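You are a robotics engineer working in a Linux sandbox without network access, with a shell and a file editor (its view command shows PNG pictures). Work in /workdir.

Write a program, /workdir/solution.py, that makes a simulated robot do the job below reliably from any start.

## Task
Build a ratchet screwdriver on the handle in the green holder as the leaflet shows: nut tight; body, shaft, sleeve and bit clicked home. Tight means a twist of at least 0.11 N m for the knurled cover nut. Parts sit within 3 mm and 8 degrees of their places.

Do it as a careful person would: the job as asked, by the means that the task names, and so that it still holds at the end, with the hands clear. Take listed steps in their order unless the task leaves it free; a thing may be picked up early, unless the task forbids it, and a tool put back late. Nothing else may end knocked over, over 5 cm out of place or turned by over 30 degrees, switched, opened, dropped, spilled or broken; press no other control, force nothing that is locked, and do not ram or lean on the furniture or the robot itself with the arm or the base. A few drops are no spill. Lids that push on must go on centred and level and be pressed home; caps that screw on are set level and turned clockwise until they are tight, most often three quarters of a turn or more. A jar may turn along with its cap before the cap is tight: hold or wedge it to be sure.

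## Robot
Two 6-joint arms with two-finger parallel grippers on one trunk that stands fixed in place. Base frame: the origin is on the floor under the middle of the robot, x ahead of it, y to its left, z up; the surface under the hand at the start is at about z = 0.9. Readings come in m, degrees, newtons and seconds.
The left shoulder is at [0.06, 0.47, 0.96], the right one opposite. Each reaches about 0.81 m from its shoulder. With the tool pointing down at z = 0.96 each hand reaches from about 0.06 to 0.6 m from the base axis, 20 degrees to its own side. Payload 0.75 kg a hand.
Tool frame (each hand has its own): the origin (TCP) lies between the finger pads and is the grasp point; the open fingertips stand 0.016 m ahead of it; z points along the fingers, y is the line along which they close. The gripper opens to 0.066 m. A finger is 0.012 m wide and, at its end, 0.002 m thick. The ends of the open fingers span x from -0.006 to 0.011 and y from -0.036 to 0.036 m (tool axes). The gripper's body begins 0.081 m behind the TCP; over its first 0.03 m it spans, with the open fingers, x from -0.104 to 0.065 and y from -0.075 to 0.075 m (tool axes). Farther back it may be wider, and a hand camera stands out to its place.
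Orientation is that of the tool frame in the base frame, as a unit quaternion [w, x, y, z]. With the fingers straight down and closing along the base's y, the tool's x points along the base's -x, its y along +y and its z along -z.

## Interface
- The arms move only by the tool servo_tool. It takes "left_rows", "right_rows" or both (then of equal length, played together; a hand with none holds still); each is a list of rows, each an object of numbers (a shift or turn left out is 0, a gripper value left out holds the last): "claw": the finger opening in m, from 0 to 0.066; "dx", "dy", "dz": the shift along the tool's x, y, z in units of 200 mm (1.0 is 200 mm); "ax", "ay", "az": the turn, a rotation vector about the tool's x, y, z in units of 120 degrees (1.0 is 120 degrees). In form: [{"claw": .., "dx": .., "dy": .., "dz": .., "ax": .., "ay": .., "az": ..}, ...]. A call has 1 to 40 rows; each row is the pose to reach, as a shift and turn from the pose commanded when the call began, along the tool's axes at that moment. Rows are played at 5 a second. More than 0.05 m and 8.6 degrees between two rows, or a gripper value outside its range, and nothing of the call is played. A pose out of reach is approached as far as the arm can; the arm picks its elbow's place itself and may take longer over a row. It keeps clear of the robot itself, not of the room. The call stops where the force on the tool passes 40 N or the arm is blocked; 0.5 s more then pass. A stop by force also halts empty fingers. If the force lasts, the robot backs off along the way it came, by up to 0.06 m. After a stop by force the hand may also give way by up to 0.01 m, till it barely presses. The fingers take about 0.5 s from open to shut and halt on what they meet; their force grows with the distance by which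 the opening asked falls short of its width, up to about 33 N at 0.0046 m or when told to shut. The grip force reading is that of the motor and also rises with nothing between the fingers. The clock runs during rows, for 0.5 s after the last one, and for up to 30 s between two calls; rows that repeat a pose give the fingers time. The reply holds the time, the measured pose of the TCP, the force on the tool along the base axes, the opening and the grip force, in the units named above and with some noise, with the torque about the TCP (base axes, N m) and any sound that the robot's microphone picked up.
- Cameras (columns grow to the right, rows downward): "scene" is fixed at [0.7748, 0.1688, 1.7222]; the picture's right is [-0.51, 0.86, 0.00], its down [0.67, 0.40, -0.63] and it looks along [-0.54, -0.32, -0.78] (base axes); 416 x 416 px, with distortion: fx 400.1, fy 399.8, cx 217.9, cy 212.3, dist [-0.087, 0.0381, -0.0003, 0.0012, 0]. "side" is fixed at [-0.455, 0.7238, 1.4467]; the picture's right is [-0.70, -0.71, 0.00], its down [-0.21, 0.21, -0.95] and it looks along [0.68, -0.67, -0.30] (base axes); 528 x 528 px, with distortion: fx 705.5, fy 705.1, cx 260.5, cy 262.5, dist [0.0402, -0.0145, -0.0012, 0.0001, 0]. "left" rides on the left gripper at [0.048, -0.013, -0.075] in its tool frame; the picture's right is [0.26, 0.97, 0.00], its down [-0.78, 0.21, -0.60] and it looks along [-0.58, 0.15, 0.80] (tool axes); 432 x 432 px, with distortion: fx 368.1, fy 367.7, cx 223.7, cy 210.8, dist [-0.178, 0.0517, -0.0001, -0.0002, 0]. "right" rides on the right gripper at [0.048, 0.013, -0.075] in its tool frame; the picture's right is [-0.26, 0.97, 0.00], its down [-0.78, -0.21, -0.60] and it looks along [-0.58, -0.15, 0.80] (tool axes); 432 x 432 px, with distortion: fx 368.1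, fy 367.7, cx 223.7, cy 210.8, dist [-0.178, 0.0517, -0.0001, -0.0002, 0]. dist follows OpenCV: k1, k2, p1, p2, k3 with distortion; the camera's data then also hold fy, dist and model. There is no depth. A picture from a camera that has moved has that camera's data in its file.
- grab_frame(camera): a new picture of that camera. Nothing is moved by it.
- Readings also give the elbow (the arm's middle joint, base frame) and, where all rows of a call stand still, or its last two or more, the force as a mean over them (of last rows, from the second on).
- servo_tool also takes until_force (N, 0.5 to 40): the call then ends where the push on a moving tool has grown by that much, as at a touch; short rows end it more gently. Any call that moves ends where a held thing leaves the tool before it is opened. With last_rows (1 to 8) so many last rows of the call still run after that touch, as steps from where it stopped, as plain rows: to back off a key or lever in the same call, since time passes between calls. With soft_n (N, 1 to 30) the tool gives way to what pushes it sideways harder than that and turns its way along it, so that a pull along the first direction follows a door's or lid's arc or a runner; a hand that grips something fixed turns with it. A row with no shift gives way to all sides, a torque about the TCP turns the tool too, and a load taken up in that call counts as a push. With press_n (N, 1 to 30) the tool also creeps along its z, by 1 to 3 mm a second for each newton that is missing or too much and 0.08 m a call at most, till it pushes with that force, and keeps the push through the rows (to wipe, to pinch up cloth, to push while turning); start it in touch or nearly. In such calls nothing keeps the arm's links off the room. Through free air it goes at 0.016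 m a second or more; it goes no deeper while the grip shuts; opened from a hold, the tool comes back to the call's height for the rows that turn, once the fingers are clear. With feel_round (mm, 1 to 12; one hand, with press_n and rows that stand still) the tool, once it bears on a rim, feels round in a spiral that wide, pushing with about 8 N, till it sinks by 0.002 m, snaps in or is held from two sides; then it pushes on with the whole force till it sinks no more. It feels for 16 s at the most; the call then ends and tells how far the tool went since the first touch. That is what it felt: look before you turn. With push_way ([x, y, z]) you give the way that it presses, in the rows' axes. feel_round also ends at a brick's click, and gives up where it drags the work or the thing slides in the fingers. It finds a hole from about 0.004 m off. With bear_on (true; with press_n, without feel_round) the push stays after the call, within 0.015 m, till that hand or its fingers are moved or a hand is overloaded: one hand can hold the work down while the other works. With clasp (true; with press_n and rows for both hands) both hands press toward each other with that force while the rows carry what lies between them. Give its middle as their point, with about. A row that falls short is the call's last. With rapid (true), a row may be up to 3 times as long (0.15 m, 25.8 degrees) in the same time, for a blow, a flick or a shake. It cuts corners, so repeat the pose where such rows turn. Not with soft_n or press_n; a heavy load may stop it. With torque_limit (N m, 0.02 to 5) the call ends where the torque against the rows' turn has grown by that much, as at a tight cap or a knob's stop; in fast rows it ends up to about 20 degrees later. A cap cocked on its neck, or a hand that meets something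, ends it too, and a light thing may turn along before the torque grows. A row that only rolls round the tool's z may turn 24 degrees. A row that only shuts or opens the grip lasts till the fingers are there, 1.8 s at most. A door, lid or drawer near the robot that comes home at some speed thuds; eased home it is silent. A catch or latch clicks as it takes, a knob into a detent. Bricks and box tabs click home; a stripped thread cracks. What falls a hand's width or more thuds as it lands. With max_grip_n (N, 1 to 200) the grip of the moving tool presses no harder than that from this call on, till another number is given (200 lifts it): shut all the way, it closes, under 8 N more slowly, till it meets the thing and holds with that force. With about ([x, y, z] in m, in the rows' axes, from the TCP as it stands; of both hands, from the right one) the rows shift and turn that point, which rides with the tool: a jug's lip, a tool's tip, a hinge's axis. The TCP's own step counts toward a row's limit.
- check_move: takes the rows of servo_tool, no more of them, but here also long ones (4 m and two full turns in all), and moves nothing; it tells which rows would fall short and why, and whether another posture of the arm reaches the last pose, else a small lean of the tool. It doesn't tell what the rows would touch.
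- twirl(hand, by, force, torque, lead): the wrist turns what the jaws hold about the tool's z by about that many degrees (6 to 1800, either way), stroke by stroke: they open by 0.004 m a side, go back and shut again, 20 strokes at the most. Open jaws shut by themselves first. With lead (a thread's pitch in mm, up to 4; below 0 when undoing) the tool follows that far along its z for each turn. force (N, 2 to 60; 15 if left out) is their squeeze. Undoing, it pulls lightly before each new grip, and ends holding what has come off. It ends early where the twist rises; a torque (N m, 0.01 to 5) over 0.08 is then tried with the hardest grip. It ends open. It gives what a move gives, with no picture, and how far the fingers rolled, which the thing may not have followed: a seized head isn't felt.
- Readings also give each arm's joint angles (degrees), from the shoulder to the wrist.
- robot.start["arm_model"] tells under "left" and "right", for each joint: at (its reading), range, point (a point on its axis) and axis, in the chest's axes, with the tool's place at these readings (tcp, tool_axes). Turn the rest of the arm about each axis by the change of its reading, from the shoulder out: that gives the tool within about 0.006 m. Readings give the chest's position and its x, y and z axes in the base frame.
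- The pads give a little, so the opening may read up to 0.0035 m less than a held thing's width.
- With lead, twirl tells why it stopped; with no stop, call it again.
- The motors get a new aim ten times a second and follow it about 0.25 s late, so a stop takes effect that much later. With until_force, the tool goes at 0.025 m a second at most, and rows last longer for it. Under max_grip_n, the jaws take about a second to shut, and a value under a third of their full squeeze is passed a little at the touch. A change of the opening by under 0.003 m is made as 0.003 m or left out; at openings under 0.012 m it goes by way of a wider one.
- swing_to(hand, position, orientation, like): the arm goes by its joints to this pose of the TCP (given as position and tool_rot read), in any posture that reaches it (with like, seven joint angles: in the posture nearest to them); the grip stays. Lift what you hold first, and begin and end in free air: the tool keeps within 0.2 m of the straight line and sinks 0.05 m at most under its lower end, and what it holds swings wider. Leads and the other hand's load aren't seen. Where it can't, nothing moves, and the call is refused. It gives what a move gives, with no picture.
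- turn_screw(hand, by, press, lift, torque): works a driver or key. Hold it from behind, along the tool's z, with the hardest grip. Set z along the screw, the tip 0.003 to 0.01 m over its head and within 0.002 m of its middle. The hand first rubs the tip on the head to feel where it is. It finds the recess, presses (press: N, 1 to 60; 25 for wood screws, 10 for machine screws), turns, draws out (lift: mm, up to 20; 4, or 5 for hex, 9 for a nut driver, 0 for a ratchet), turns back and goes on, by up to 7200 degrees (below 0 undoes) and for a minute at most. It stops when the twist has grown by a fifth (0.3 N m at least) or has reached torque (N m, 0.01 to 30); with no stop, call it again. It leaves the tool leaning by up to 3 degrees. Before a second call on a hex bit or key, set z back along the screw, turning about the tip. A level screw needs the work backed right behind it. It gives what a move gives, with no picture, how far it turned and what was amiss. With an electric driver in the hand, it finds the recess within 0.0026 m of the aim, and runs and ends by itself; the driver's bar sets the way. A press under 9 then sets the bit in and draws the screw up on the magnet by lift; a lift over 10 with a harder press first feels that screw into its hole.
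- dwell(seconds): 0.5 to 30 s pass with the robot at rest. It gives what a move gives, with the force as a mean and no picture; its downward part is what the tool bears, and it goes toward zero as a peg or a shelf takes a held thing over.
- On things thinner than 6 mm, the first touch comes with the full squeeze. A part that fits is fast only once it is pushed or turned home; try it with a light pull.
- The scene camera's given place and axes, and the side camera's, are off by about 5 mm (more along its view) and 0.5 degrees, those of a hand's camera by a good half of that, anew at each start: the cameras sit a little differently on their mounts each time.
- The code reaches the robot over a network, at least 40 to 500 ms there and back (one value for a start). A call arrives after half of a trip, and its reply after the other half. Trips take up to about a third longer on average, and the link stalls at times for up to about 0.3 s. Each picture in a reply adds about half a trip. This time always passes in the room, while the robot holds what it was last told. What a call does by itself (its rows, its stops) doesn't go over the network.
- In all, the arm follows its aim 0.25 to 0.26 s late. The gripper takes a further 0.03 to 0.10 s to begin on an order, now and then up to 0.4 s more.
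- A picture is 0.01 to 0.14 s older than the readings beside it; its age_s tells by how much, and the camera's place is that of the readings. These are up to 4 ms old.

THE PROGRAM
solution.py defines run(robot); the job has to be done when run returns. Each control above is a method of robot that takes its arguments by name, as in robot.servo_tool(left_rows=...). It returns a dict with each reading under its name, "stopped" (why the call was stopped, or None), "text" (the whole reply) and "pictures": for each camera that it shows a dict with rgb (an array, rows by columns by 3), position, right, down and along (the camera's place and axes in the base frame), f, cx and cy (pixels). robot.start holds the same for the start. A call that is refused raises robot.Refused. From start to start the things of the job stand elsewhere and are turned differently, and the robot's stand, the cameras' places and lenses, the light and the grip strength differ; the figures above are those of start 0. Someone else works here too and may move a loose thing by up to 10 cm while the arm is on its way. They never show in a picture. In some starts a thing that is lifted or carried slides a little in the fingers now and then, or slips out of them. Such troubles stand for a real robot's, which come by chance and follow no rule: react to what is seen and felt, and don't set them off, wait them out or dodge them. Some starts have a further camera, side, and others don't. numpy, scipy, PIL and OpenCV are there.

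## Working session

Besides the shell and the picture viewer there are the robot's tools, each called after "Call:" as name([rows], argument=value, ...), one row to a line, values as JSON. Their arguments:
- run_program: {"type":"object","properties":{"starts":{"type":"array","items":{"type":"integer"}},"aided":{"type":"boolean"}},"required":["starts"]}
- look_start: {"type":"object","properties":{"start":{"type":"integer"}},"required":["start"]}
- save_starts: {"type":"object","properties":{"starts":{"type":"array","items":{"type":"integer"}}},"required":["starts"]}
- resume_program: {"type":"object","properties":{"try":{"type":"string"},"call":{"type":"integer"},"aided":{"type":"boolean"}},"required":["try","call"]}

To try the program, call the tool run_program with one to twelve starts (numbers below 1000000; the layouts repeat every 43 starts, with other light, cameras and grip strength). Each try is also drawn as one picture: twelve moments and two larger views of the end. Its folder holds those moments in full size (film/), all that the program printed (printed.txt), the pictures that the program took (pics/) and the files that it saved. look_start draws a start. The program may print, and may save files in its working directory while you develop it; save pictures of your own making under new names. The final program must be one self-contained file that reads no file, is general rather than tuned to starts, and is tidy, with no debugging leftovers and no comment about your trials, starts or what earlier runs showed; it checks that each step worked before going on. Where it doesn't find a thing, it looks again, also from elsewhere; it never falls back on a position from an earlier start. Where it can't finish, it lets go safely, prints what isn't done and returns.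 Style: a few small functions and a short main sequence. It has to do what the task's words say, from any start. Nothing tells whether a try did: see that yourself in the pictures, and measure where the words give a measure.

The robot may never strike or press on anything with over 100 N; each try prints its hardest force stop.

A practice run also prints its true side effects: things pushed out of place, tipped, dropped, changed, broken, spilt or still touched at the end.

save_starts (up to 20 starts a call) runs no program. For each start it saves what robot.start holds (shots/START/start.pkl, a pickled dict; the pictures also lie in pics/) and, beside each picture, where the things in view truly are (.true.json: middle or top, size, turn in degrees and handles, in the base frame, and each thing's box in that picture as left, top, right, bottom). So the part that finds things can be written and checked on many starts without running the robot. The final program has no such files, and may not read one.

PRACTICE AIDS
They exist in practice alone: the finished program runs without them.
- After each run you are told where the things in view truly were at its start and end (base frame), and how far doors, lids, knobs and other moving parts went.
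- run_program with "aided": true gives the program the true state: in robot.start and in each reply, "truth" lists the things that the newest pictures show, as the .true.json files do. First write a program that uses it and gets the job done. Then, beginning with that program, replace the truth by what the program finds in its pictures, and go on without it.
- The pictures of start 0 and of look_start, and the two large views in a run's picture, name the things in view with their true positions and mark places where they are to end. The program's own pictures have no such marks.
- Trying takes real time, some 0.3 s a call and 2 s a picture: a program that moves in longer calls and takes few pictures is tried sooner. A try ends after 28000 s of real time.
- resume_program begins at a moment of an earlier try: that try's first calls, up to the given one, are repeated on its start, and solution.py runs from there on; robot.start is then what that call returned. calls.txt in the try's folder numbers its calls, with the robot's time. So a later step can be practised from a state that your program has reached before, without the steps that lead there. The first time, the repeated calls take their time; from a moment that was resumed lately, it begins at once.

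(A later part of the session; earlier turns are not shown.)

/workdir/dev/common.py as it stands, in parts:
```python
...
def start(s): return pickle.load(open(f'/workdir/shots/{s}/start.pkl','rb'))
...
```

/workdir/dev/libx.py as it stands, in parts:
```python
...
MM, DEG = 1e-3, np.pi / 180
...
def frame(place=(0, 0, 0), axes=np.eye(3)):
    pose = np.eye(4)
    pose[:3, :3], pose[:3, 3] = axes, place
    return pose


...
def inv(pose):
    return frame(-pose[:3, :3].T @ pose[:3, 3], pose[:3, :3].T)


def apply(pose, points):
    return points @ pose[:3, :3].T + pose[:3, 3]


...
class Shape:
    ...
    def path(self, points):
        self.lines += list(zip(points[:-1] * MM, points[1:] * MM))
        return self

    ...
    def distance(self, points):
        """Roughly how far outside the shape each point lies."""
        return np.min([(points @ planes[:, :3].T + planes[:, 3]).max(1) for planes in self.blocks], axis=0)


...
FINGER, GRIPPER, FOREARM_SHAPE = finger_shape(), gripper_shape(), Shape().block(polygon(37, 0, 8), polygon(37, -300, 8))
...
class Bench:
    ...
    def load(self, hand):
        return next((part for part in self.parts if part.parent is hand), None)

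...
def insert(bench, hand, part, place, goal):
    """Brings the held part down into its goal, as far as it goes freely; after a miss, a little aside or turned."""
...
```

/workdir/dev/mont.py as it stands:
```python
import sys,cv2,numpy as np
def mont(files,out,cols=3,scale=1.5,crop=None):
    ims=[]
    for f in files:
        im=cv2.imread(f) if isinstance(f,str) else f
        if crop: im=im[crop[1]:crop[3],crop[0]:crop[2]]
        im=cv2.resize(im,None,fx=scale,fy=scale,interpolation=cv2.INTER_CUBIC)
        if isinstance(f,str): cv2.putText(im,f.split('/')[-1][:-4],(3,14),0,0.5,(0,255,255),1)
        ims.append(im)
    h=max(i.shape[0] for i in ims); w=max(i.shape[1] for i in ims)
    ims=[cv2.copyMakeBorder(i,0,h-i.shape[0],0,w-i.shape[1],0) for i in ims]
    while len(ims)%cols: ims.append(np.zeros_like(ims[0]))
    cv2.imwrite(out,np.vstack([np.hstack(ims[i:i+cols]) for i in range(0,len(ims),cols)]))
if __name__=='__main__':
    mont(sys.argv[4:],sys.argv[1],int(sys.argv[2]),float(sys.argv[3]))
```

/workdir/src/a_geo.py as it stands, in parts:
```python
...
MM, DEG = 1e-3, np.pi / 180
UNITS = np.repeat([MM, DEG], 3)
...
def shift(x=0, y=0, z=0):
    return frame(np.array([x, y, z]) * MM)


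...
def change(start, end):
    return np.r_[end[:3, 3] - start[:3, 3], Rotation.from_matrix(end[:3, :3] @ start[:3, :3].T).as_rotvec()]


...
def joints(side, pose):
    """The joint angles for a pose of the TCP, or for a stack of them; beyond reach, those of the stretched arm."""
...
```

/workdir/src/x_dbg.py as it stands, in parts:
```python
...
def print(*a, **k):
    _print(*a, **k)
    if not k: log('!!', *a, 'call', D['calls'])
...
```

View /workdir/v/a.png

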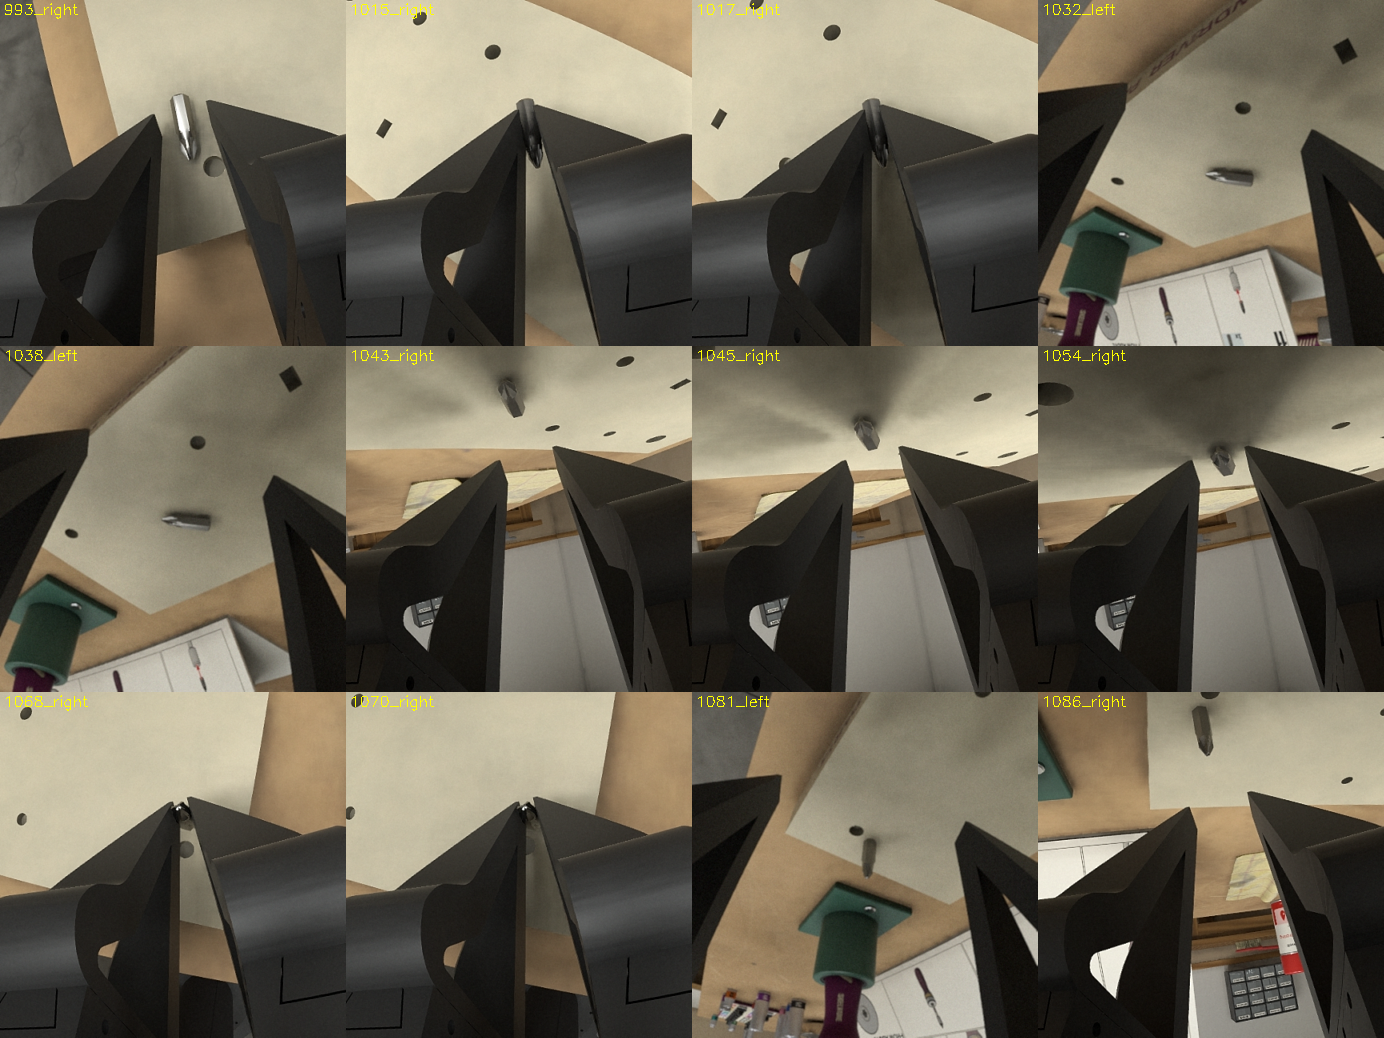

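```bash
cd /workdir; cat > solution.py <<'E'
def run(robot):
    print(robot.start['text'])
    for camera in ('scene', 'side', 'right', 'left'):
        try:
            robot.grab_frame(camera=camera)
        except robot.Refused as refusal:
            print(refusal)
E
```

```text
(no output)
```

Call:
resume_program(try="055_start40", call=965)

```text
start 40: the program ran to its end; ended at 2292 s after 4 calls; force stops 0; side effects: none; picture: runs/056_start40/film.png
truly, at the start (base frame, m): small bronze bush middle [0.425, 0.237, 0.931], turned -93.0 degrees; steel pawl middle [0.423, 0.192, 0.929], turned -93.0 degrees; steel pawl middle [0.421, 0.147, 0.929], turned -93.0 degrees; ratchet gear middle [0.481, 0.164, 0.932], turned -93.0 degrees; fluted selector collar middle [0.477, 0.066, 0.932], turned -93.0 degrees; rod magnet middle [0.418, 0.102, 0.928], turned -93.0 degrees; ratchet body middle [0.484, 0.224, 0.927], turned -93.0 degrees; knurled cover nut middle [0.474, 0.008, 0.934], turned -93.0 degrees; screwdriver shaft middle [0.479, 0.114, 0.95], turned -93.0 degrees; bit holder sleeve middle [0.416, 0.057, 0.94], turned -93.0 degrees; new cross-head bit middle [0.477, -0.047, 0.903], turned 24.0 degrees; short twelve millimetre socket middle [0.413, -0.589, 0.919], turned -96.0 degrees; deep nineteen millimetre socket middle [0.474, -0.531, 0.938], turned -99.0 degrees; short nineteen millimetre socket middle [0.413, -0.65, 0.919], turned -94.0 degrees; beige parts board middle [0.45, 0.126, 0.912], turned -93.0 degrees; short twenty-two millimetre socket middle [0.485, -0.588, 0.919], turned -98.0 degrees
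truly, at the end (base frame, m): fluted selector collar middle [0.476, -0.12, 1.026], turned -95.0 degrees; ratchet body middle [0.475, -0.12, 1.017], turned -90.0 degrees; knurled cover nut middle [0.476, -0.12, 1.042], turned -119.0 degrees; screwdriver shaft middle [0.477, -0.121, 1.079], turned -91.0 degrees; bit holder sleeve middle [0.479, -0.121, 1.118], turned -89.0 degrees; new cross-head bit middle [0.447, 0.07, 0.928], turned -49.0 degrees; deep nineteen millimetre socket middle [0.474, -0.531, 0.938], turned -99.0 degrees; short twelve millimetre socket middle [0.413, -0.589, 0.919], turned -96.0 degrees; bare screwdriver handle middle [0.474, -0.12, 0.962], turned -90.0 degrees; deep twenty-four millimetre socket middle [0.549, -0.531, 0.938], turned -79.0 degrees; short twenty-two millimetre socket middle [0.485, -0.588, 0.919], turned -98.0 degrees; short nineteen millimetre socket middle [0.413, -0.65, 0.919], turned -94.0 degrees; deep seventeen millimetre socket middle [0.552, -0.589, 0.938], turned -78.0 degrees; short ten millimetre socket middle [0.483, -0.65, 0.919], turned -74.0 degrees
clock: 2290.5
left_position: [0.2809, 0.45, 1.1769]
left_tool_rot: [-0.004, 0.0, 1.0, 0.002]
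left_wrist_force: [0.4, -0.8, 0.1]
left_torque: [-0.05, -0.01, 0.02]
left_gripper_width: 0.0165
left_grip_force: 0.1
left_joint angles: [5.4, -21.2, 0.0, 88.5, -0.2, 113.3, 5.3]
left_elbow: [0.007, 0.4751, 1.2609]
right_position: [0.295, -0.3651, 1.184]
right_tool_rot: [0.087, -0.32, 0.943, -0.01]
right_wrist_force: [4.8, 2.6, 4.5]
right_torque: [0.0, -0.1, 0.01]
right_gripper_width: 0.0122
right_grip_force: 0.1
right_joint angles: [25.8, -20.9, 0.0, 87.5, -2.4, 103.7, -12.4]
right_elbow: [0.014, -0.493, 1.261]
right joints allow a turn about the tool's z of: [180.0, -160.0]
chest position: [0.0001, 0.0001, 0.9601]
chest axes: [[1.0, 0.0, 0.0], [0.0, 1.0, 0.0], [0.0, 0.0, 1.0]]
stops so far: 1
```

```bash
cd /workdir; cp bak/solution_final1.py solution.py; ls runs/056_start40 runs/056_start40/pics; P=runs/056_start40/pics; python dev/mont.py v/a.png 3 1.0 $(ls $P/*png | tail -4); sed -n 1,110p src/f_plan.py | grep -n "def route" ; grep -n "def route" -B32 -A24 src/f_plan.py
```

```text
runs/056_start40:
calls.txt
film
film.png
pics
printed.txt
solution.py

runs/056_start40/pics:
1030_scene.json
1030_scene.png
1031_side.json
1031_side.png
1032_right.json
1032_right.png
1033_left.json
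1033_left.png
149-        return moves[0]
150-    last = usable(right, watchful(right, grasps(part, np.eye(4))), shift(z=kind.depth) @ seat.poses, then, [6])
151-    standing = spare_hole(bench) if kind.name == 'shaft' else stand(bench, part, np.eye(4), now)
152-    standing, raising = standing._replace(onward=[(right, last, then)]), square(grasps(part, lying(part)))
153-    onward = [(hand, raising._replace(costs=(costs(hand, raising, standing.poses) + rests(standing)).min(0, initial=1000)), then)
154-              for hand in bench.hands]
155-    onward.append((right, usable(right, watchful(right, raising), shift(z=kind.depth) @ seat.poses, then, [6]), then))
156-    ways = {hand: usable(hand, grasps(part, source), source[None], now, [9, 4]) for hand in bench.hands}
157-    for place, hand in product((standing, stand(bench, part, lying(part), now)._replace(onward=onward)), bench.hands):
158-        moves.append(easiest(hand, ways[hand], place, now, min(move.cost for move in moves)))
159-    return min(moves, key=lambda move: move.cost)
160-
161-
162-def within_reach(hand, pose, elbow=31):
163-    """The pose, drawn toward the shoulder as far as the arm needs to reach it."""
164-    while joints(hand.side, pose)[2] < elbow * DEG:
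165-        pose = frame(0.01 * (SHOULDER[hand.side] - pose[:3, 3]) * [1, 1, 0.3]) @ pose
166-    return pose
167-
168-
169-def detours(start, goal):
170-    """Poses by which a way may lead, with a cost: ever higher and nearer to the robot, low for a stretch, and then anywhere."""
171-    top = max(start[2, 3], goal[2, 3])
172-    for rise, back in sorted(product((0, 25, 50, 90, 140, 200), (0, 60, 130)), key=sum):
173-        yield [shift(-back, 0, rise + (top - end[2, 3]) / MM) @ end for end in (start, goal)], 0
174-    for rise, share, over in product((10, 35, 60), (0.75, 0.5, 0.25), (5, 30)) if top - start[2, 3] > 0.08 else ():
175-        foot = nudged(start, share * change(start, goal) * [1, 1, 0, 1, 1, 1])
176-        yield [shift(z=rise) @ start, shift(z=rise) @ foot, shift(z=over + (top - start[2, 3]) / MM) @ foot, shift(z=over) @ goal], 0
177-    for count in range(400):
178-        yield [shift(*np.random.uniform((-130, -130, 0), (30, 130, 200))) @ end for end in (start, goal)], 10 + 0.1 * count
179-
180-
181:def route(hand, goal, opening, obstacles, load):
182-    """The poses of a short way to the goal that is clear of the obstacles and keeps a load low over the table."""
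183-    def from_ends(tool):
184-        return min(np.linalg.norm((tool - end)[:3, 3]) for end in (start, goal))
185-
186-    def risk(tool):
187-        return 40 * np.exp(-obstacles.room(hand, tool, opening, load) / 5)
188-
189-    start, best = hand.pose(), (200, None)
190-    for detour, cost in detours(start, goal):
191-        if cost > best[0]:
192-            break
193-        poses = [within_reach(hand, pose) for pose in detour] + [within_reach(hand, goal, 25)]
194-        way = hand.way(poses, 25)
195-        x, _, z = (way @ TIP)[:, :3, 3].T
196-        cost += 0.3 * len(way) + bool(load) * (10 * (z - TABLE) + 40 * np.maximum(0, min(x[0], x[-1]) - x)).sum()
197-        tools = [tool for tool in sorted(way, key=from_ends) if from_ends(tool) > 0.015]
198-        if (cost < best[0] and abs(np.diff(joints(hand.side, way), axis=0)).max() < 30 * DEG
199-                and all(risk(tool) < min(best[0] - cost, 70) for tool in tools)):
200-            best = min(best, (cost + np.linalg.norm([*map(risk, tools)]), poses), key=lambda option: option[0])
201-    require(best[1], 'the way is blocked')
202-    return best[1]
203-
204-
205-def vantage(bench, points, distance, leans):
```

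View /workdir/v/a.png

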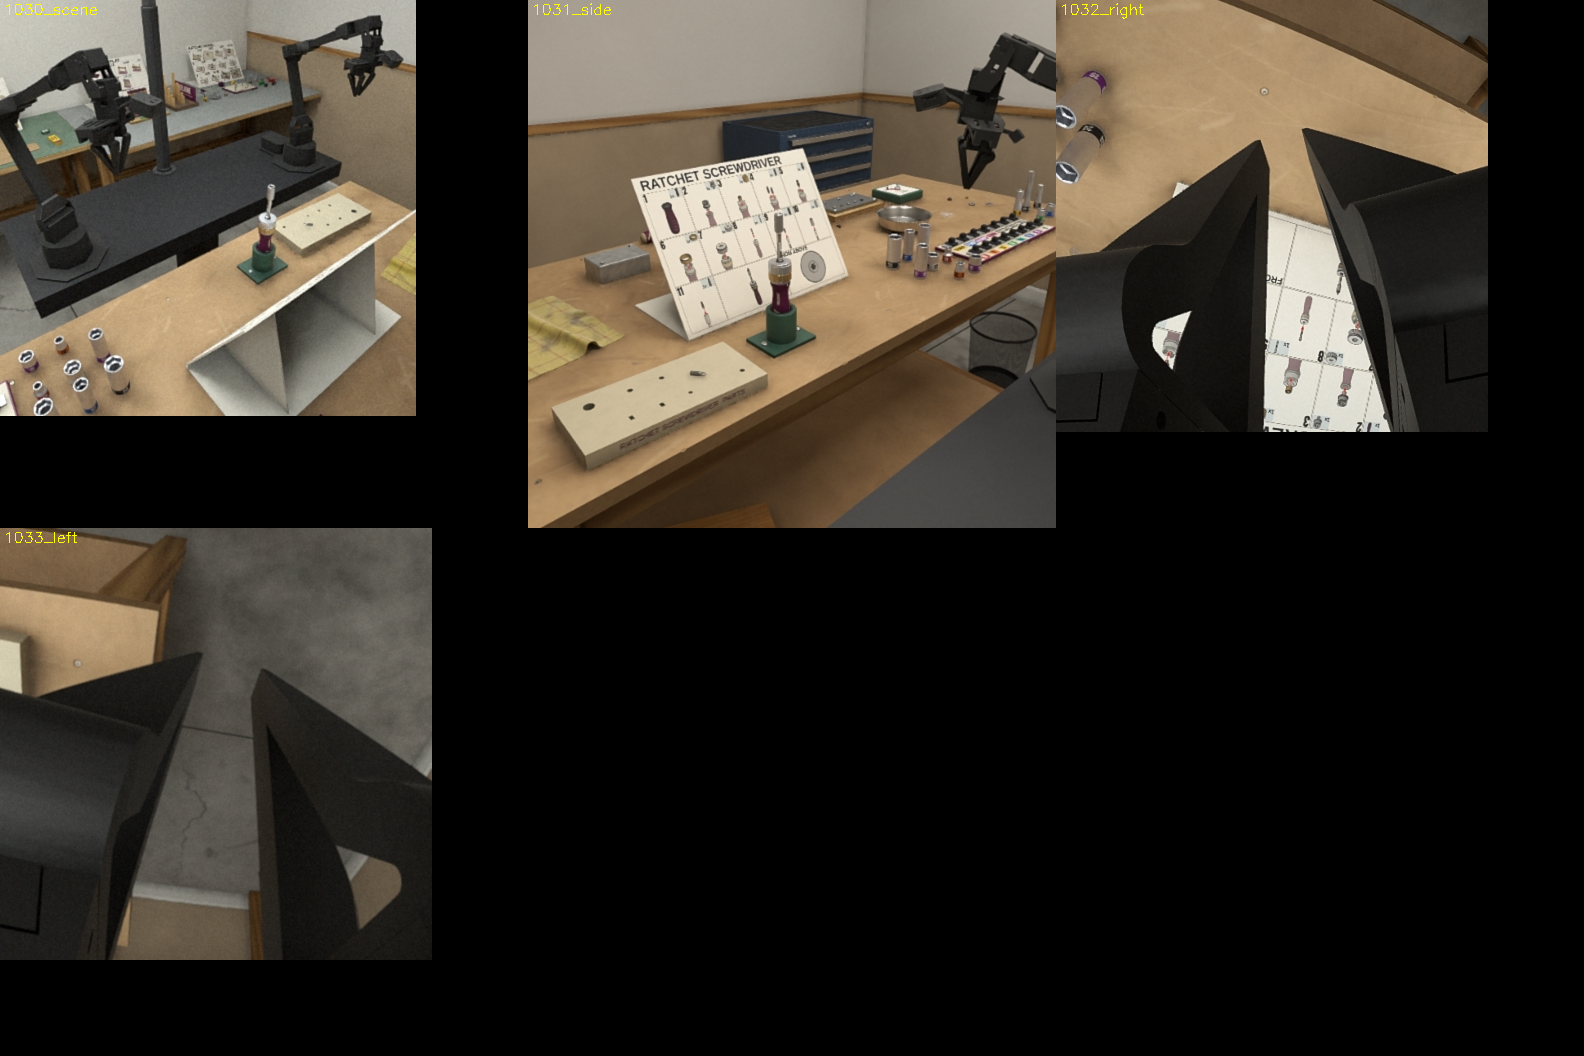

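```bash
cd /workdir; P=runs/055_start40/pics; Q=runs/055_start83/pics; ls $Q | grep png | sort -n | tr '\n' ' ' | grep -oE "(6[0-9][0-9]|7[0-4][0-9])_[a-z]*" | tr '\n' ' '; echo; sed -n 500,548p runs/055_start40/calls.txt | awk '{printf "%s@%s%s ", $1,$2,substr($4,1,2)}'; echo; sed -n 610,656p runs/055_start83/calls.txt | awk '{printf "%s@%s%s ", $1,$2,substr($4,1,2)}'; python dev/mont.py v/a.png 4 0.8 $P/484_right.png $P/486_right.png $P/499_right.png $P/518_right.png $P/541_right.png $P/564_right.png $P/573_right.png $P/585_right.png $P/596_right.png $P/598_right.png $P/600_right.png $P/609_right.png; cat > solution.py <<'E'
def run(robot):
    print(robot.start['text'])
    for camera in ('scene', 'side', 'right', 'left'):
        try:
            robot.grab_frame(camera=camera)
        except robot.Refused as refusal:
            print(refusal)
E
```

```text
611_right 621_right 633_right 642_right 661_right 672_right 687_right 698_right 708_right 710_right 712_right 729_right 741_right 
500@1226.5se 501@1232.2se 502@1233.7se 503@1234.0gr 504@1236.4se 505@1238.9se 506@1242.1se 507@1245.6se 508@1248.3se 509@1249.6se 510@1255.4se 511@1256.9se 512@1257.2gr 513@1259.6se 514@1262.1se 515@1265.3se 516@1268.6se 517@1271.3se 518@1272.4se 519@1278.2se 520@1279.8se 521@1280.0gr 522@1282.7se 523@1284.7se 524@1286.4se 525@1288.9se 526@1292.0se 527@1295.6se 528@1298.3se 529@1299.6se 530@1305.3se 531@1306.9se 532@1307.1gr 533@1309.9se 534@1311.8se 535@1313.4se 536@1315.9se 537@1319.2se 538@1323.3se 539@1326.0se 540@1327.3se 541@1329.8se 542@1330.9sw 543@1331.1gr 544@1339.8se 545@1340.1gr 546@1343.3se 547@1343.5gr 548@1346.0se 
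610@1475.2se 611@1478.5se 612@1482.1se 613@1484.9se 614@1486.3se 615@1492.1se 616@1493.7se 617@1494.0gr 618@1496.8se 619@1498.8se 620@1500.8se 621@1502.8se 622@1504.8se 623@1506.9se 624@1508.3se 625@1510.9se 626@1514.1se 627@1517.8se 628@1520.5se 629@1522.0se 630@1527.8se 631@1529.4se 632@1529.7gr 633@1532.6se 634@1534.2se 635@1536.8se 636@1540.0se 637@1543.7se 638@1546.5se 639@1547.7se 640@1553.5se 641@1555.1se 642@1555.5gr 643@1558.4se 644@1560.0se 645@1562.6se 646@1566.0se 647@1569.6se 648@1573.4se 649@1575.4se 650@1578.0se 651@1579.0sw 652@1579.3gr 653@1588.6se 654@1588.9gr 655@1592.2se 656@1592.5gr 
```

View /workdir/v/a.png

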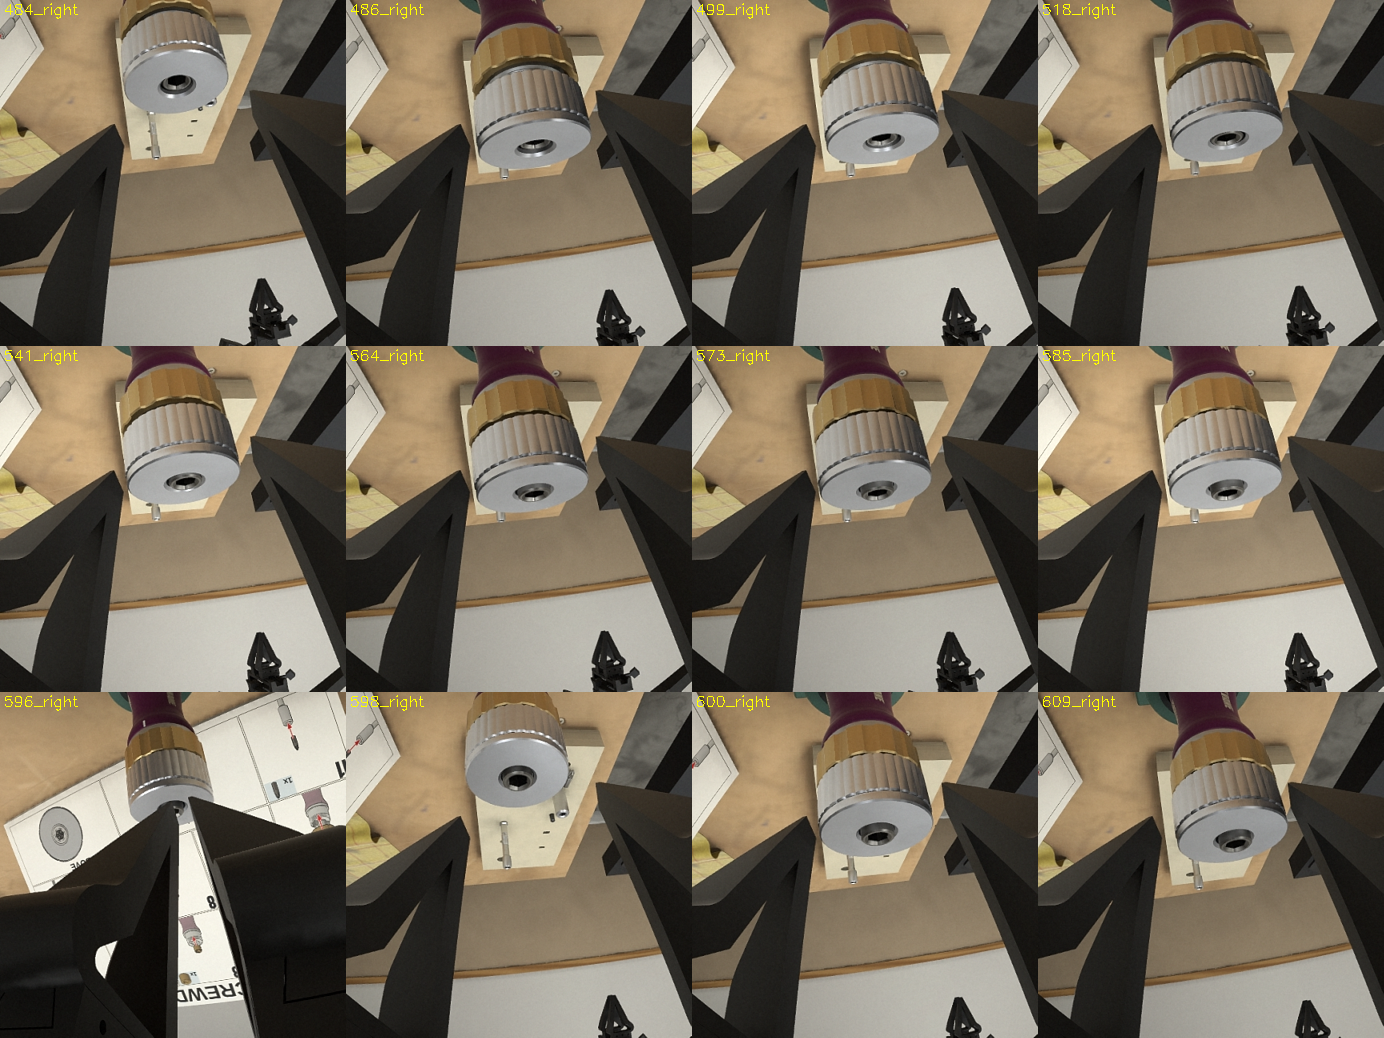

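Call:
resume_program(try="055_start40", call=946)

```text
start 40: the program ran to its end; ended at 2238 s after 4 calls; force stops 0; side effects: rs bit is still touched; rs handle is still touched; picture: runs/057_start40/film.png
truly, at the start (base frame, m): small bronze bush middle [0.425, 0.237, 0.931], turned -93.0 degrees; steel pawl middle [0.423, 0.192, 0.929], turned -93.0 degrees; steel pawl middle [0.421, 0.147, 0.929], turned -93.0 degrees; ratchet gear middle [0.481, 0.164, 0.932], turned -93.0 degrees; fluted selector collar middle [0.477, 0.066, 0.932], turned -93.0 degrees; rod magnet middle [0.418, 0.102, 0.928], turned -93.0 degrees; ratchet body middle [0.484, 0.224, 0.927], turned -93.0 degrees; knurled cover nut middle [0.474, 0.008, 0.934], turned -93.0 degrees; screwdriver shaft middle [0.479, 0.114, 0.95], turned -93.0 degrees; bit holder sleeve middle [0.416, 0.057, 0.94], turned -93.0 degrees; new cross-head bit middle [0.477, -0.047, 0.903], turned 24.0 degrees; short twelve millimetre socket middle [0.413, -0.589, 0.919], turned -96.0 degrees; deep nineteen millimetre socket middle [0.474, -0.531, 0.938], turned -99.0 degrees; short nineteen millimetre socket middle [0.413, -0.65, 0.919], turned -94.0 degrees; beige parts board middle [0.45, 0.126, 0.912], turned -93.0 degrees; short twenty-two millimetre socket middle [0.485, -0.588, 0.919], turned -98.0 degrees
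truly, at the end (base frame, m): fluted selector collar middle [0.476, -0.119, 1.026], turned -90.0 degrees; knurled cover nut middle [0.476, -0.119, 1.042], turned -119.0 degrees; screwdriver shaft middle [0.477, -0.119, 1.078], turned -90.0 degrees; bit holder sleeve middle [0.478, -0.119, 1.118], turned -89.0 degrees; new cross-head bit middle [0.412, 0.029, 0.943], turned 38.0 degrees; beige parts board middle [0.45, 0.126, 0.912], turned -93.0 degrees; bare screwdriver handle middle [0.473, -0.12, 0.962], turned -90.0 degrees; screwdriver leaflet middle [0.675, -0.204, 1.033], turned -89.0 degrees; yellow rag middle [0.78, 0.21, 0.903], its own corners [[0.635, 0.315, 0.902], [0.67, 0.078, 0.904], [0.923, 0.107, 0.901], [0.891, 0.351, 0.903]], 95% lying open
clock: 2236.5
left_position: [0.2809, 0.4501, 1.1769]
left_tool_rot: [-0.004, 0.0, 1.0, 0.002]
left_wrist_force: [0.4, -0.8, 0.1]
left_torque: [-0.05, -0.01, 0.02]
left_gripper_width: 0.0165
left_grip_force: 0.1
left_joint angles: [5.4, -21.2, 0.0, 88.5, -0.2, 113.3, 5.3]
left_elbow: [0.007, 0.4751, 1.2609]
right_position: [0.41, 0.0221, 0.9534]
right_tool_rot: [-0.06, 0.497, 0.803, 0.325]
right_wrist_force: [1.9, 3.2, 2.2]
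right_torque: [-0.34, -0.03, -0.07]
right_gripper_width: 0.0052
right_grip_force: 32.8
right_joint angles: [50.9, 28.7, 0.0, 77.7, 18.2, 37.7, 103.5]
right_elbow: [0.184, -0.318, 1.195]
right joints allow a turn about the tool's z of: [70.0, -280.0]
chest position: [0.0001, 0.0001, 0.9601]
chest axes: [[1.0, 0.0001, 0.0], [-0.0001, 1.0, 0.0], [0.0, 0.0, 1.0]]
stops so far: 1
stopped in row 16 (right hand): the arm was blocked (hand on something outside); the commanded pose is now the measured one
```

```bash
cd /workdir; cp bak/solution_final1.py solution.py; P=runs/057_start40/pics; python dev/mont.py v/a.png 2 1.5 $(ls $P/*png | tail -4); grep -n "GRIPPER\b\|FOREARM_SHAPE\|FINGER\b" src/c_mod.py; grep -n "class Obstacles" -A40 src/e_bench.py; sed -n 1,40p src/c_mod.py
```

```text
52:FINGER, GRIPPER, FOREARM_SHAPE = finger_shape(), gripper_shape(), Shape().block(polygon(37, 0, 8), polygon(37, -300, 8))
83:class Obstacles:
84-    """Things that the hands have to keep clear of, but for so many mm of leeway."""
85-
86-    def __init__(self, things, leeway=0):
87-        self.shapes, self.leeway = [(thing.shape, thing.pose()) for thing in things], leeway
88-        self.large = [(shape, inv(pose)) for shape, pose in self.shapes if np.ptp(shape.skin, axis=0).max() > 0.09]
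89-        self.points, self.rooms = np.vstack([np.zeros((0, 3)), *(thing.points() for thing in things)]), {}
90-
91-    def gaps(self, points):
92-        """How far the points lie outside each of the large ones."""
93-        return np.array([shape.distance(apply(back, points)) for shape, back in self.large])
94-
95-    def room(self, hand, tool, opening, load=None):
96-        """The gap in mm between them and the hand with its load, less an allowance that grows away from the fingertips."""
97-        def least(gaps, points):
98-            allowance = np.minimum(0.06 * np.linalg.norm(points - (tool @ TIP)[:3, 3], axis=1), 10 * MM)
99-            return (gaps - allowance).min(initial=1) / MM
100-
101-        key = hand.side, opening, (tool.round(5) + 0).tobytes()
102-        if key not in self.rooms:
103-            limbs = hand.limbs(tool, opening) + ([(load.shape, tool @ load.local)] if load else [])
104-            own = np.vstack([apply(pose, shape.skin) for shape, pose in limbs]) + [0, 0, 2 * MM]
105-            gaps = [least(gap, own) for gap in (own[:, 2] - TABLE, *self.gaps(own))]
106-            for shape, pose in limbs:
107-                local = apply(inv(pose), self.points)
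108-                near = ((local > shape.skin.min(0) - 0.03) & (local < shape.skin.max(0) + 0.03)).all(1)
109-                gaps.append(least(shape.distance(local[near]), self.points[near]))
110-            self.rooms[key] = min(gaps) + self.leeway
111-        return self.rooms[key]
112-
113-    def near(self, pose):
114-        """Their points near a pose, other than those of the board."""
115-        return self.points[(abs(self.points - pose[:3, 3]).max(1) < 0.09) & (abs(self.points[:, 2] - TABLE - 0.025) > 1e-4)]
116-
117-    def seen(self, hand, tool, points, opening=66):
118-        """Which of the points the hand's camera would see."""
119-        camera = tool @ hand.mount
120-        local = apply(inv(camera), points)
121-        seen = abs(local[:, :2]).max(1) < 0.52 * local[:, 2]
122-        for shape, pose in self.shapes + hand.fingers(tool, opening):
123-            seen[seen] = ~shape.hides((inv(pose) @ camera)[:3, 3], apply(inv(pose), points[seen]), -0.2 * MM)


# ---------------------------------------------------------------- the things

def body_shape():
    shape = Shape().prism(hexagon(12.7, 1), hexagon(12.7, 20)).cylinder(17.3, 20, 23.1).cylinder(15.3, 23.1, 43.2)
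    shape.ring(17.3, 20).ring(17.3, 23.1).ring(15.3, 43.2).ring(14.45, 44).block(polygon(14.4, 44), polygon(14.4, 40))
    slot = np.array([[4.35, 7, 44], [4.35, 12.85, 44], [-4.35, 12.85, 44], [-4.35, 7, 44]])
    for side in ([1, 1, 1], [-1, -1, 1]):
        shape.path(slot * side).path(polygon(8.3, 44, 36, -55)[:12] * side).path(polygon(7.4, 43.1, 36, -50)[:11] * side)
    return shape.hole(polygon(8.3, 44))


def board_shape():
    return Shape().loop(oblong(*BOARD, 0)).ring(3.87, 0, SPARE_HOLE).block(oblong(*BOARD, 0), oblong(*BOARD, -25))


def holder_shape():
    shape = Shape().loop(oblong(37.55, 49.45, 7.8)).block(oblong(37.5, 49.5, 0), oblong(37.5, 49.5, 7.8))
    shape.cylinder(26.7, 7.8, 63.6).ring(26.7, 7.8).ring(26.7, 63.6).ring(20.35, 63.6)
    return shape.ring(4.1, 11.8, (0, 38.7)).ring(4.1, 11.8, (0, -38.7))


def handle_shape():
    shape = Shape().ring(17.0, 107).loop(hexagon(13.1, 105.5)).hole(polygon(9, 107))
    return shape.block(polygon(14, 47), polygon(14, 99)).block(polygon(17, 101), polygon(17, 107))


def leaflet_shape():
    sheet = np.array([[-95, 210, 6], [-95, -210, 6], [56, -210, 265], [56, 210, 265]], float)
    return Shape().loop(sheet).loop(oblong(96, 210, 2)).block(sheet, oblong(96, 210, 1))


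def finger_shape():
    """The finger on the tool's +y side, shut."""
    near, far, thick = np.array([8.8, 0, 16.15]), np.array([-1, -0.1, 15.9]), np.array([0, 1.58, 0])
    inner, back, outer = np.array([18.7, 5.66, -36]), np.array([-22.95, 6, -45]), np.array([18.26, 23.36, -32])
    shape = Shape().path(np.array([inner, near, far, back])).path(np.array([near + thick, outer]))
    shape.block(near, far, near + thick, far + thick, inner, back, outer, [-19, 25, -45])
    return shape.block([(x, y, z) for x, z in ((21, -38), (33, -50), (33, -70), (0, -70), (0, -38)) for y in (5, 50)])
```

View /workdir/v/a.png

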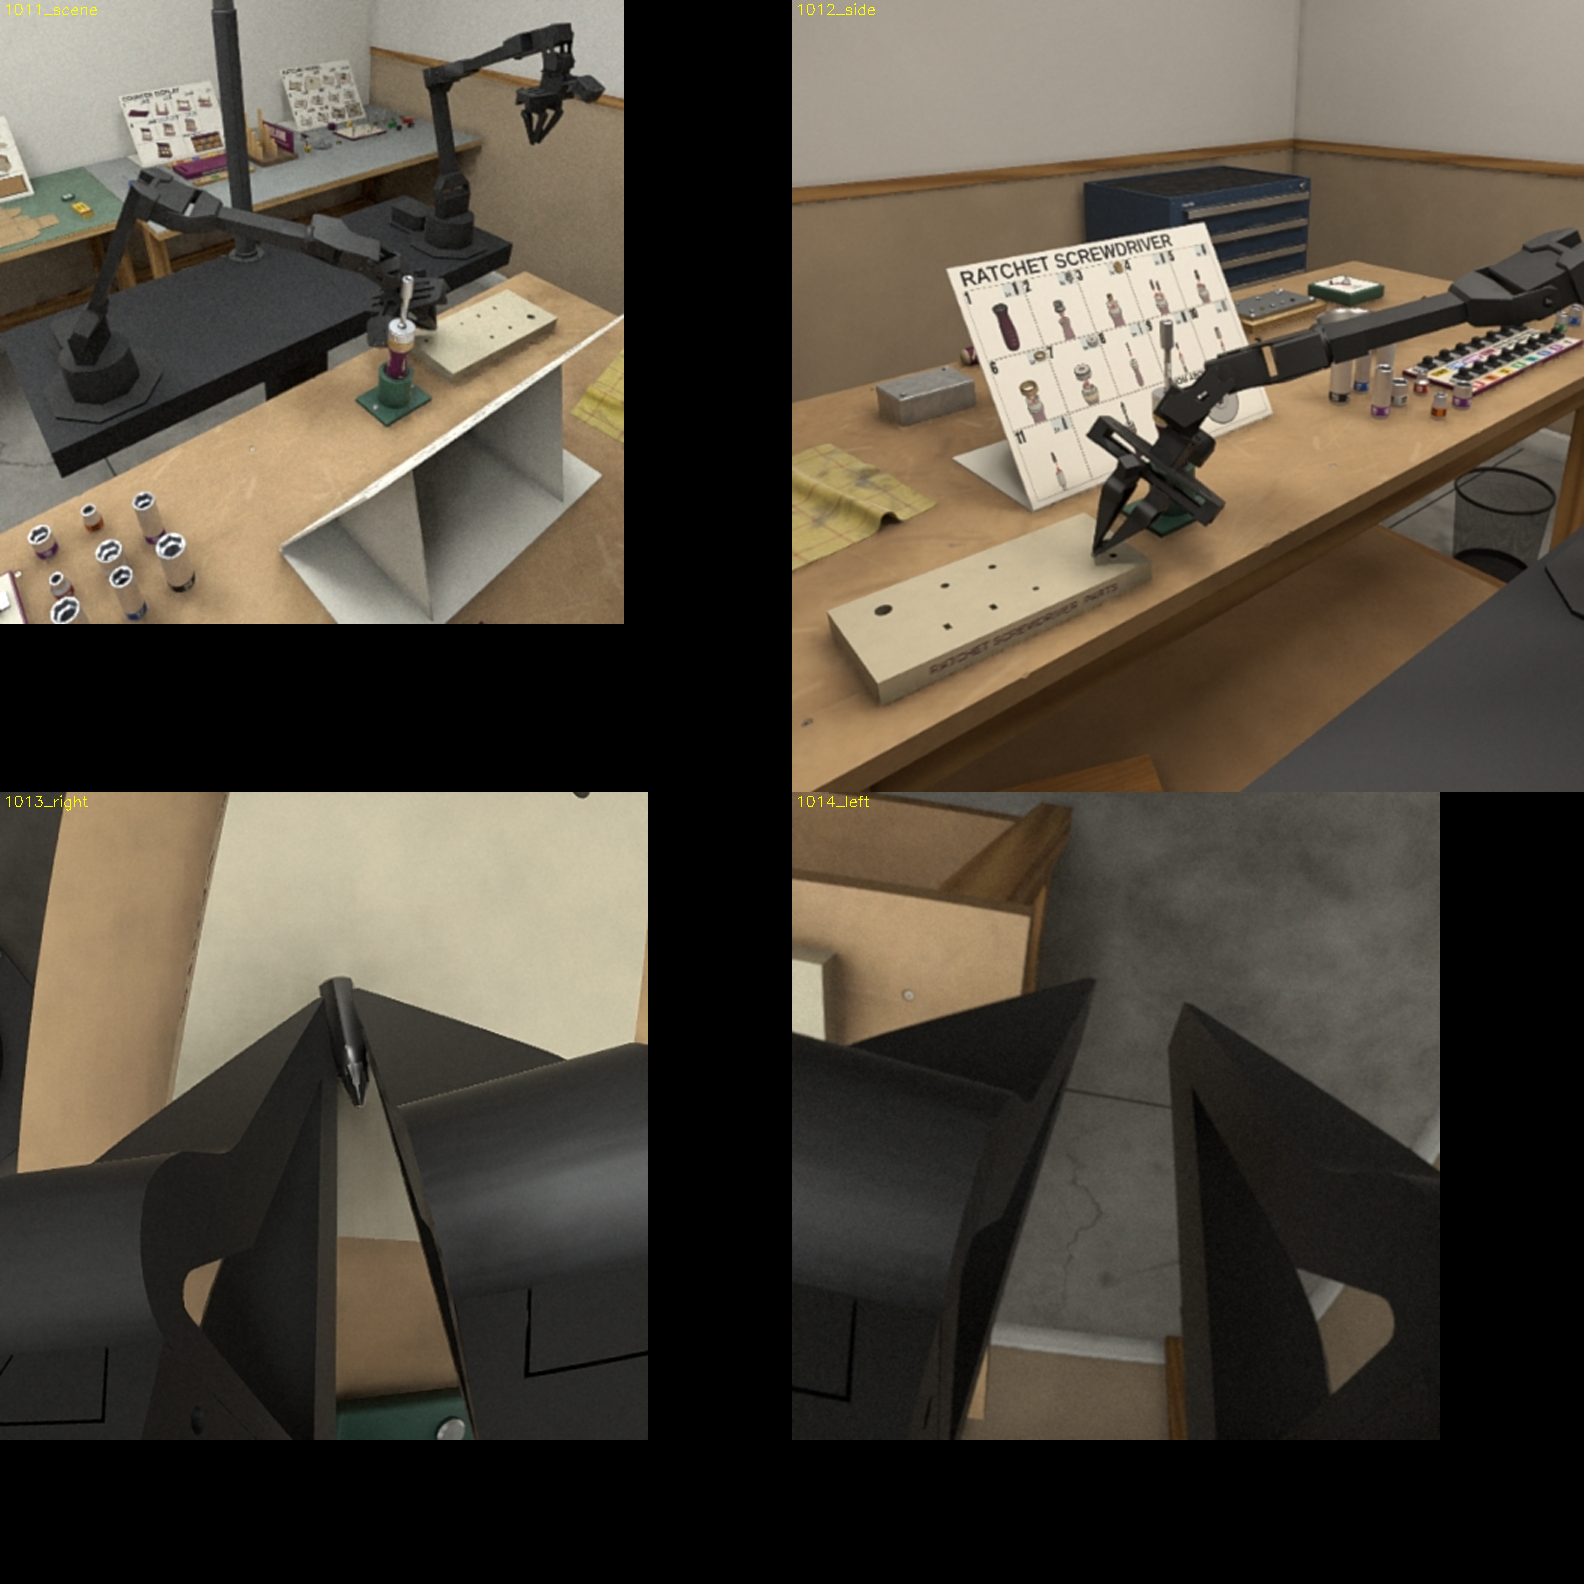

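```bash
cd /workdir; sed -n 42,53p src/c_mod.py; cat > dev/q1.py <<'E'
import sys; sys.path.insert(0,'/workdir/dev')
from libx import *
np.set_printoptions(suppress=True, precision=1, linewidth=200)
R=Rotation.from_quat([0.497,0.803,0.325,-0.06]).as_matrix()
tool=frame([0.41,0.0221,0.9534],R)
print(R.round(2).tolist())
for z,r in ((0.964,26.7),(0.975,15),(0.99,14),(1.005,17),(1.026,21),(1.042,20),(1.078,4),(1.118,7)):
    ring=np.array([[0.473+r*MM*np.cos(a),-0.12+r*MM*np.sin(a),z] for a in np.linspace(0,6.28,40)])
    loc=apply(inv(tool),ring); d=GRIPPER.distance(loc); k=d.argmin()
    print(z, 'd %.1f'%(d[k]/MM), loc[k]/MM, 'centre', loc.mean(0)/MM)
E
python dev/q1.py; python - <<'E'
import json
for n in ('993','1015'):
    j=json.load(open(f'/workdir/runs/055_start40/pics/{n}_right.json')); print({k:j[k] for k in ('position','right','down','along') if k in j})
E
```

```text
def gripper_shape():
    """The rail, the two cameras and the wrist."""
    shape = Shape()
    for x, length, width, front, back in ((0, 32, 75, -72, -102), (48, 18, 24, -68, -95),
                                          (-65, 40, 24, -81, -128), (0, 36, 36, -100, -230)):
        shape.block(oblong(length, width, front) + [x, 0, 0], oblong(length, width, back) + [x, 0, 0])
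    return shape


FINGER, GRIPPER, FOREARM_SHAPE = finger_shape(), gripper_shape(), Shape().block(polygon(37, 0, 8), polygon(37, -300, 8))
TIP = shift(3.9, 0, 16)
[[-0.5, 0.84, 0.23], [0.76, 0.3, 0.58], [0.42, 0.46, -0.78]]
0.964 d 7.7 [-112.7    1.   -73.4] centre [-135.1   16.1  -76.4]
0.975 d 11.6 [-116.6   18.3  -79.3] centre [-130.4   21.   -85.1]
0.99 d 6.2 [-111.2   25.3  -91.4] centre [-124.1   27.9  -96.8]
1.005 d -0.3 [-104.7   23.4 -108.3] centre [-117.8   34.9 -108.5]
1.026 d 2.8 [ -99.6   26.2 -130.8] centre [-109.1   44.7 -124.9]
1.042 d 12.8 [ -88.8   36.8 -139.2] centre [-102.3   52.  -137.4]
1.078 d 40.7 [ -86.4   64.7 -167.4] centre [ -87.1   68.3 -165.7]
1.118 d 44.5 [ -69.1   80.5 -200. ] centre [ -70.3   86.9 -196.9]
{'position': [0.4191, -0.0062, 1.0292], 'right': [0.9141, -0.3614, -0.1842], 'down': [-0.3892, -0.9093, -0.1473], 'along': [-0.1143, 0.2064, -0.9717]}
{'position': [0.4364, 0.0409, 1.0434], 'right': [0.4725, -0.8562, -0.2091], 'down': [-0.8813, -0.4553, -0.1267], 'along': [0.0133, 0.2442, -0.9696]}
```

```bash
cd /workdir; sed -n 122,140p src/d_hand.py; grep -n "def between" -A8 src/a_geo.py; grep -n "def rise" -A6 src/d_hand.py; cat >> dev/q1.py <<'E'
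import json
j=json.load(open('/workdir/runs/055_start40/pics/993_right.json'))
cam=frame(j['position'],np.array([j['right'],j['down'],j['along']]).T)
mount=frame([0.048,0.013,-0.075],np.array([[-0.26,0.97,0],[-0.78,-0.21,-0.60],[-0.58,-0.15,0.80]]).T)
s=cam@inv(mount); s=frame(s[:3,3],Rotation.from_matrix(s[:3,:3]).as_matrix()); s=shift(z=12.5)@s
print('start',(s[:3,3]*1000),'blocked',tool[:3,3]*1000, change(s,tool)/UNITS)
print(joints('right',s)/DEG, joints('right',tool)/DEG)
E
python dev/q1.py | tail -2
```

```text
    def way(self, poses, step):
        """Poses along straight ways from here through the given ones, turning as the joints would."""
        way = []
        for start, end in zip((self.pose(), *poses), poses):
            first, last = joints(self.side, start), joints(self.side, end)
            count = int(max(np.linalg.norm(end[:3, 3] - start[:3, 3]) / MM, 4 * abs(last - first).max() / DEG) / step) + 1
            for place, q in zip(np.linspace(start[:3, 3], end[:3, 3], count + 1)[1:], np.linspace(first, last, count + 1)[1:]):
                way.append(forward(self.side, np.clip(joints(self.side, frame(place, forward(self.side, q)[:3, :3])), *RANGES)))
        return np.array(way)

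    def move(self, *poses, step=20, opening=None, learn=True):
        self.drive(joints(self.side, self.way(poses, step)) - self.offsets, opening, learn)

    def rise(self, height):
        self.move(shift(z=height) @ self.pose(), step=5)

    def finest_joints(self, point):
        """The shoulder, for the height, and the two joints that move a point of the tool sideways most finely."""
66:def between(start, end, step, angle):
67-    """Poses along the straight way from start to end, at most step mm and angle degrees apart."""
68-    whole = change(start, end)
69-    count = int(max(np.linalg.norm(whole[:3]) / (step * MM), np.linalg.norm(whole[3:]) / (angle * DEG))) + 1
70-    return [nudged(start, whole * (k + 1) / count) for k in range(count)]
71-
72-
73-def azimuth(vector):
74-    return np.arctan2(vector[1], vector[0]) / DEG
136:    def rise(self, height):
137-        self.move(shift(z=height) @ self.pose(), step=5)
138-
139-    def finest_joints(self, point):
140-        """The shoulder, for the height, and the two joints that move a point of the tool sideways most finely."""
141-        levers = self.levers(point)
142-        lengths = np.linalg.norm(levers, axis=1) + 1e-6
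start [410.6  16.8 955.2] blocked [410.   22.1 953.4] [ -0.6   5.3  -1.8 -15.9 -28.7  25.3]
[ 46.9  27.5  83.   41.7  35.2 120.6] [ 51.   28.7  77.8  18.1  37.7 103.7]
```

```bash
cd /workdir; cat dev/rt.py | head -40; echo ----; cat dev/pl2.py | head -60; grep -n "def change" -A4 src/a_geo.py
```

```text
from common import *
import types
src=open('/workdir/dev/libx.py').read(); exec(src)
def load(run,part):
    H,T,_,_=pickle.load(open(f'/workdir/runs/{run}/state_{part}.pkl','rb'))
    Hand.mount_error=lambda s:np.zeros(6)
    bench=Bench(types.SimpleNamespace(start=H[0]['reply'])); by={t.name:t for t in bench.things}
    for h,d in zip(bench.hands,H): h.__dict__.update(d)
    for t,(p,l,k) in zip(bench.things,T): t.parent,t.local,t.known=by.get(p),l,k
    bench.leaflet.shape=bench.leaflet.shape.mask()
    return bench
if __name__=='__main__':
    b=load('031_start4','bit'); b.parts[-1].known=False; ob=Obstacles(b.known()); h=b.right
    S=pickle.load(open('/workdir/runs/031_start4/shots.pkl','rb')); p0=[s for s in S if s[0]==136][0][3]
    print(p0[:3,3],(joints('right',p0)/DEG).round())
    h.pose=lambda:p0
    pts=apply(frame([.329,-.123,.903])@spin(z=159)@spin(y=90),SHAPES['bit'].skin)
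    for k in range(6):
        _,tool=vantage(b,pts,.16,ob,[h]); w=h.way(route(h,tool,66,ob,None),20); q=joints('right',w)/DEG
        print(tool[:3,3].round(3),q[-1].round(),'min',q.min(0).round(),'max',q.max(0).round(),'step',abs(np.diff(q,axis=0)).max(0).round())
    d=json.load(open('/workdir/shots/4/pics/000_scene.true.json'))
    for t in (d if isinstance(d,list) else d.get('things',d.get('truth'))):
        if 'leaf' in t['name'] or 'board' in t['name'] or 'bit' in t['name']: print(t)
----
from pl import *
import os
def desc(m,src):
    lean=lambda t:np.arccos(-t[2,2])/DEG*np.sign(-t[2,0])
    return f"{m.hand.side[0].upper()}{m.cost:.0f}/{lean(src@m.pick):.0f}"+(f">{lean(m.target@m.hold):.0f}" if src[2,2]<.7 else '')+('' if m.place.mouth else ('b' if m.target[2,3]>.92 else 't')+('' if upright(m.target) else '_'))+('E' if abs(m.hold[2,1])>.7 else '')+('S' if abs(m.hold-m.pick).max()>1e-6 else '')
def chain(b,p):
    out=[]
    for k in range(5):
        m=next_move(b,p)
        if not m.hand: out.append('NONE'); break
        out.append(desc(m,p.pose())); p.put(m.place.parent or b.footing(m.target),m.target)
        if p.parent is b.host(p): break
    p.parent,p.local=b.host(p),shift(*p.kind.seat)
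    return ','.join(out)
def early(b):
    p=b.parts[-1]; later=b.finished(p); late=next_move(later,p)
    if late.cost<=200: return 'late%.0f'%late.cost
    m=next_move(b,p,later)
    if not m.hand or m.cost>=late.cost+20: return 'late%.0f/%.0f'%(late.cost,m.cost)
    d='%.0f:'%late.cost+desc(m,p.pose()); p.put(b.footing(m.target),m.target); return d
if __name__=='__main__':
  for s in map(int,sys.argv[2:]):
    if s not in LAY or LAY[s]['board'] is None or LAY[s]['bit'] is None: continue
    b=make(s); t0=time.time(); setbit(b,s,int(os.environ.get("FLIP",0))); e=early(b)
    if sys.argv[1]=='bit':
        for p in b.parts[:-1]: p.parent,p.local=b.host(p),shift(*p.kind.seat)
    line=[chain(b,p) for p in (b.parts[-1:] if sys.argv[1]=='bit' else b.parts)]
    print(s,' '.join(line[:-1]),'|',e,line[-1],'%.0fs'%(time.time()-t0),flush=True)
62:def change(start, end):
63-    return np.r_[end[:3, 3] - start[:3, 3], Rotation.from_matrix(end[:3, :3] @ start[:3, :3].T).as_rotvec()]
64-
65-
66-def between(start, end, step, angle):
```

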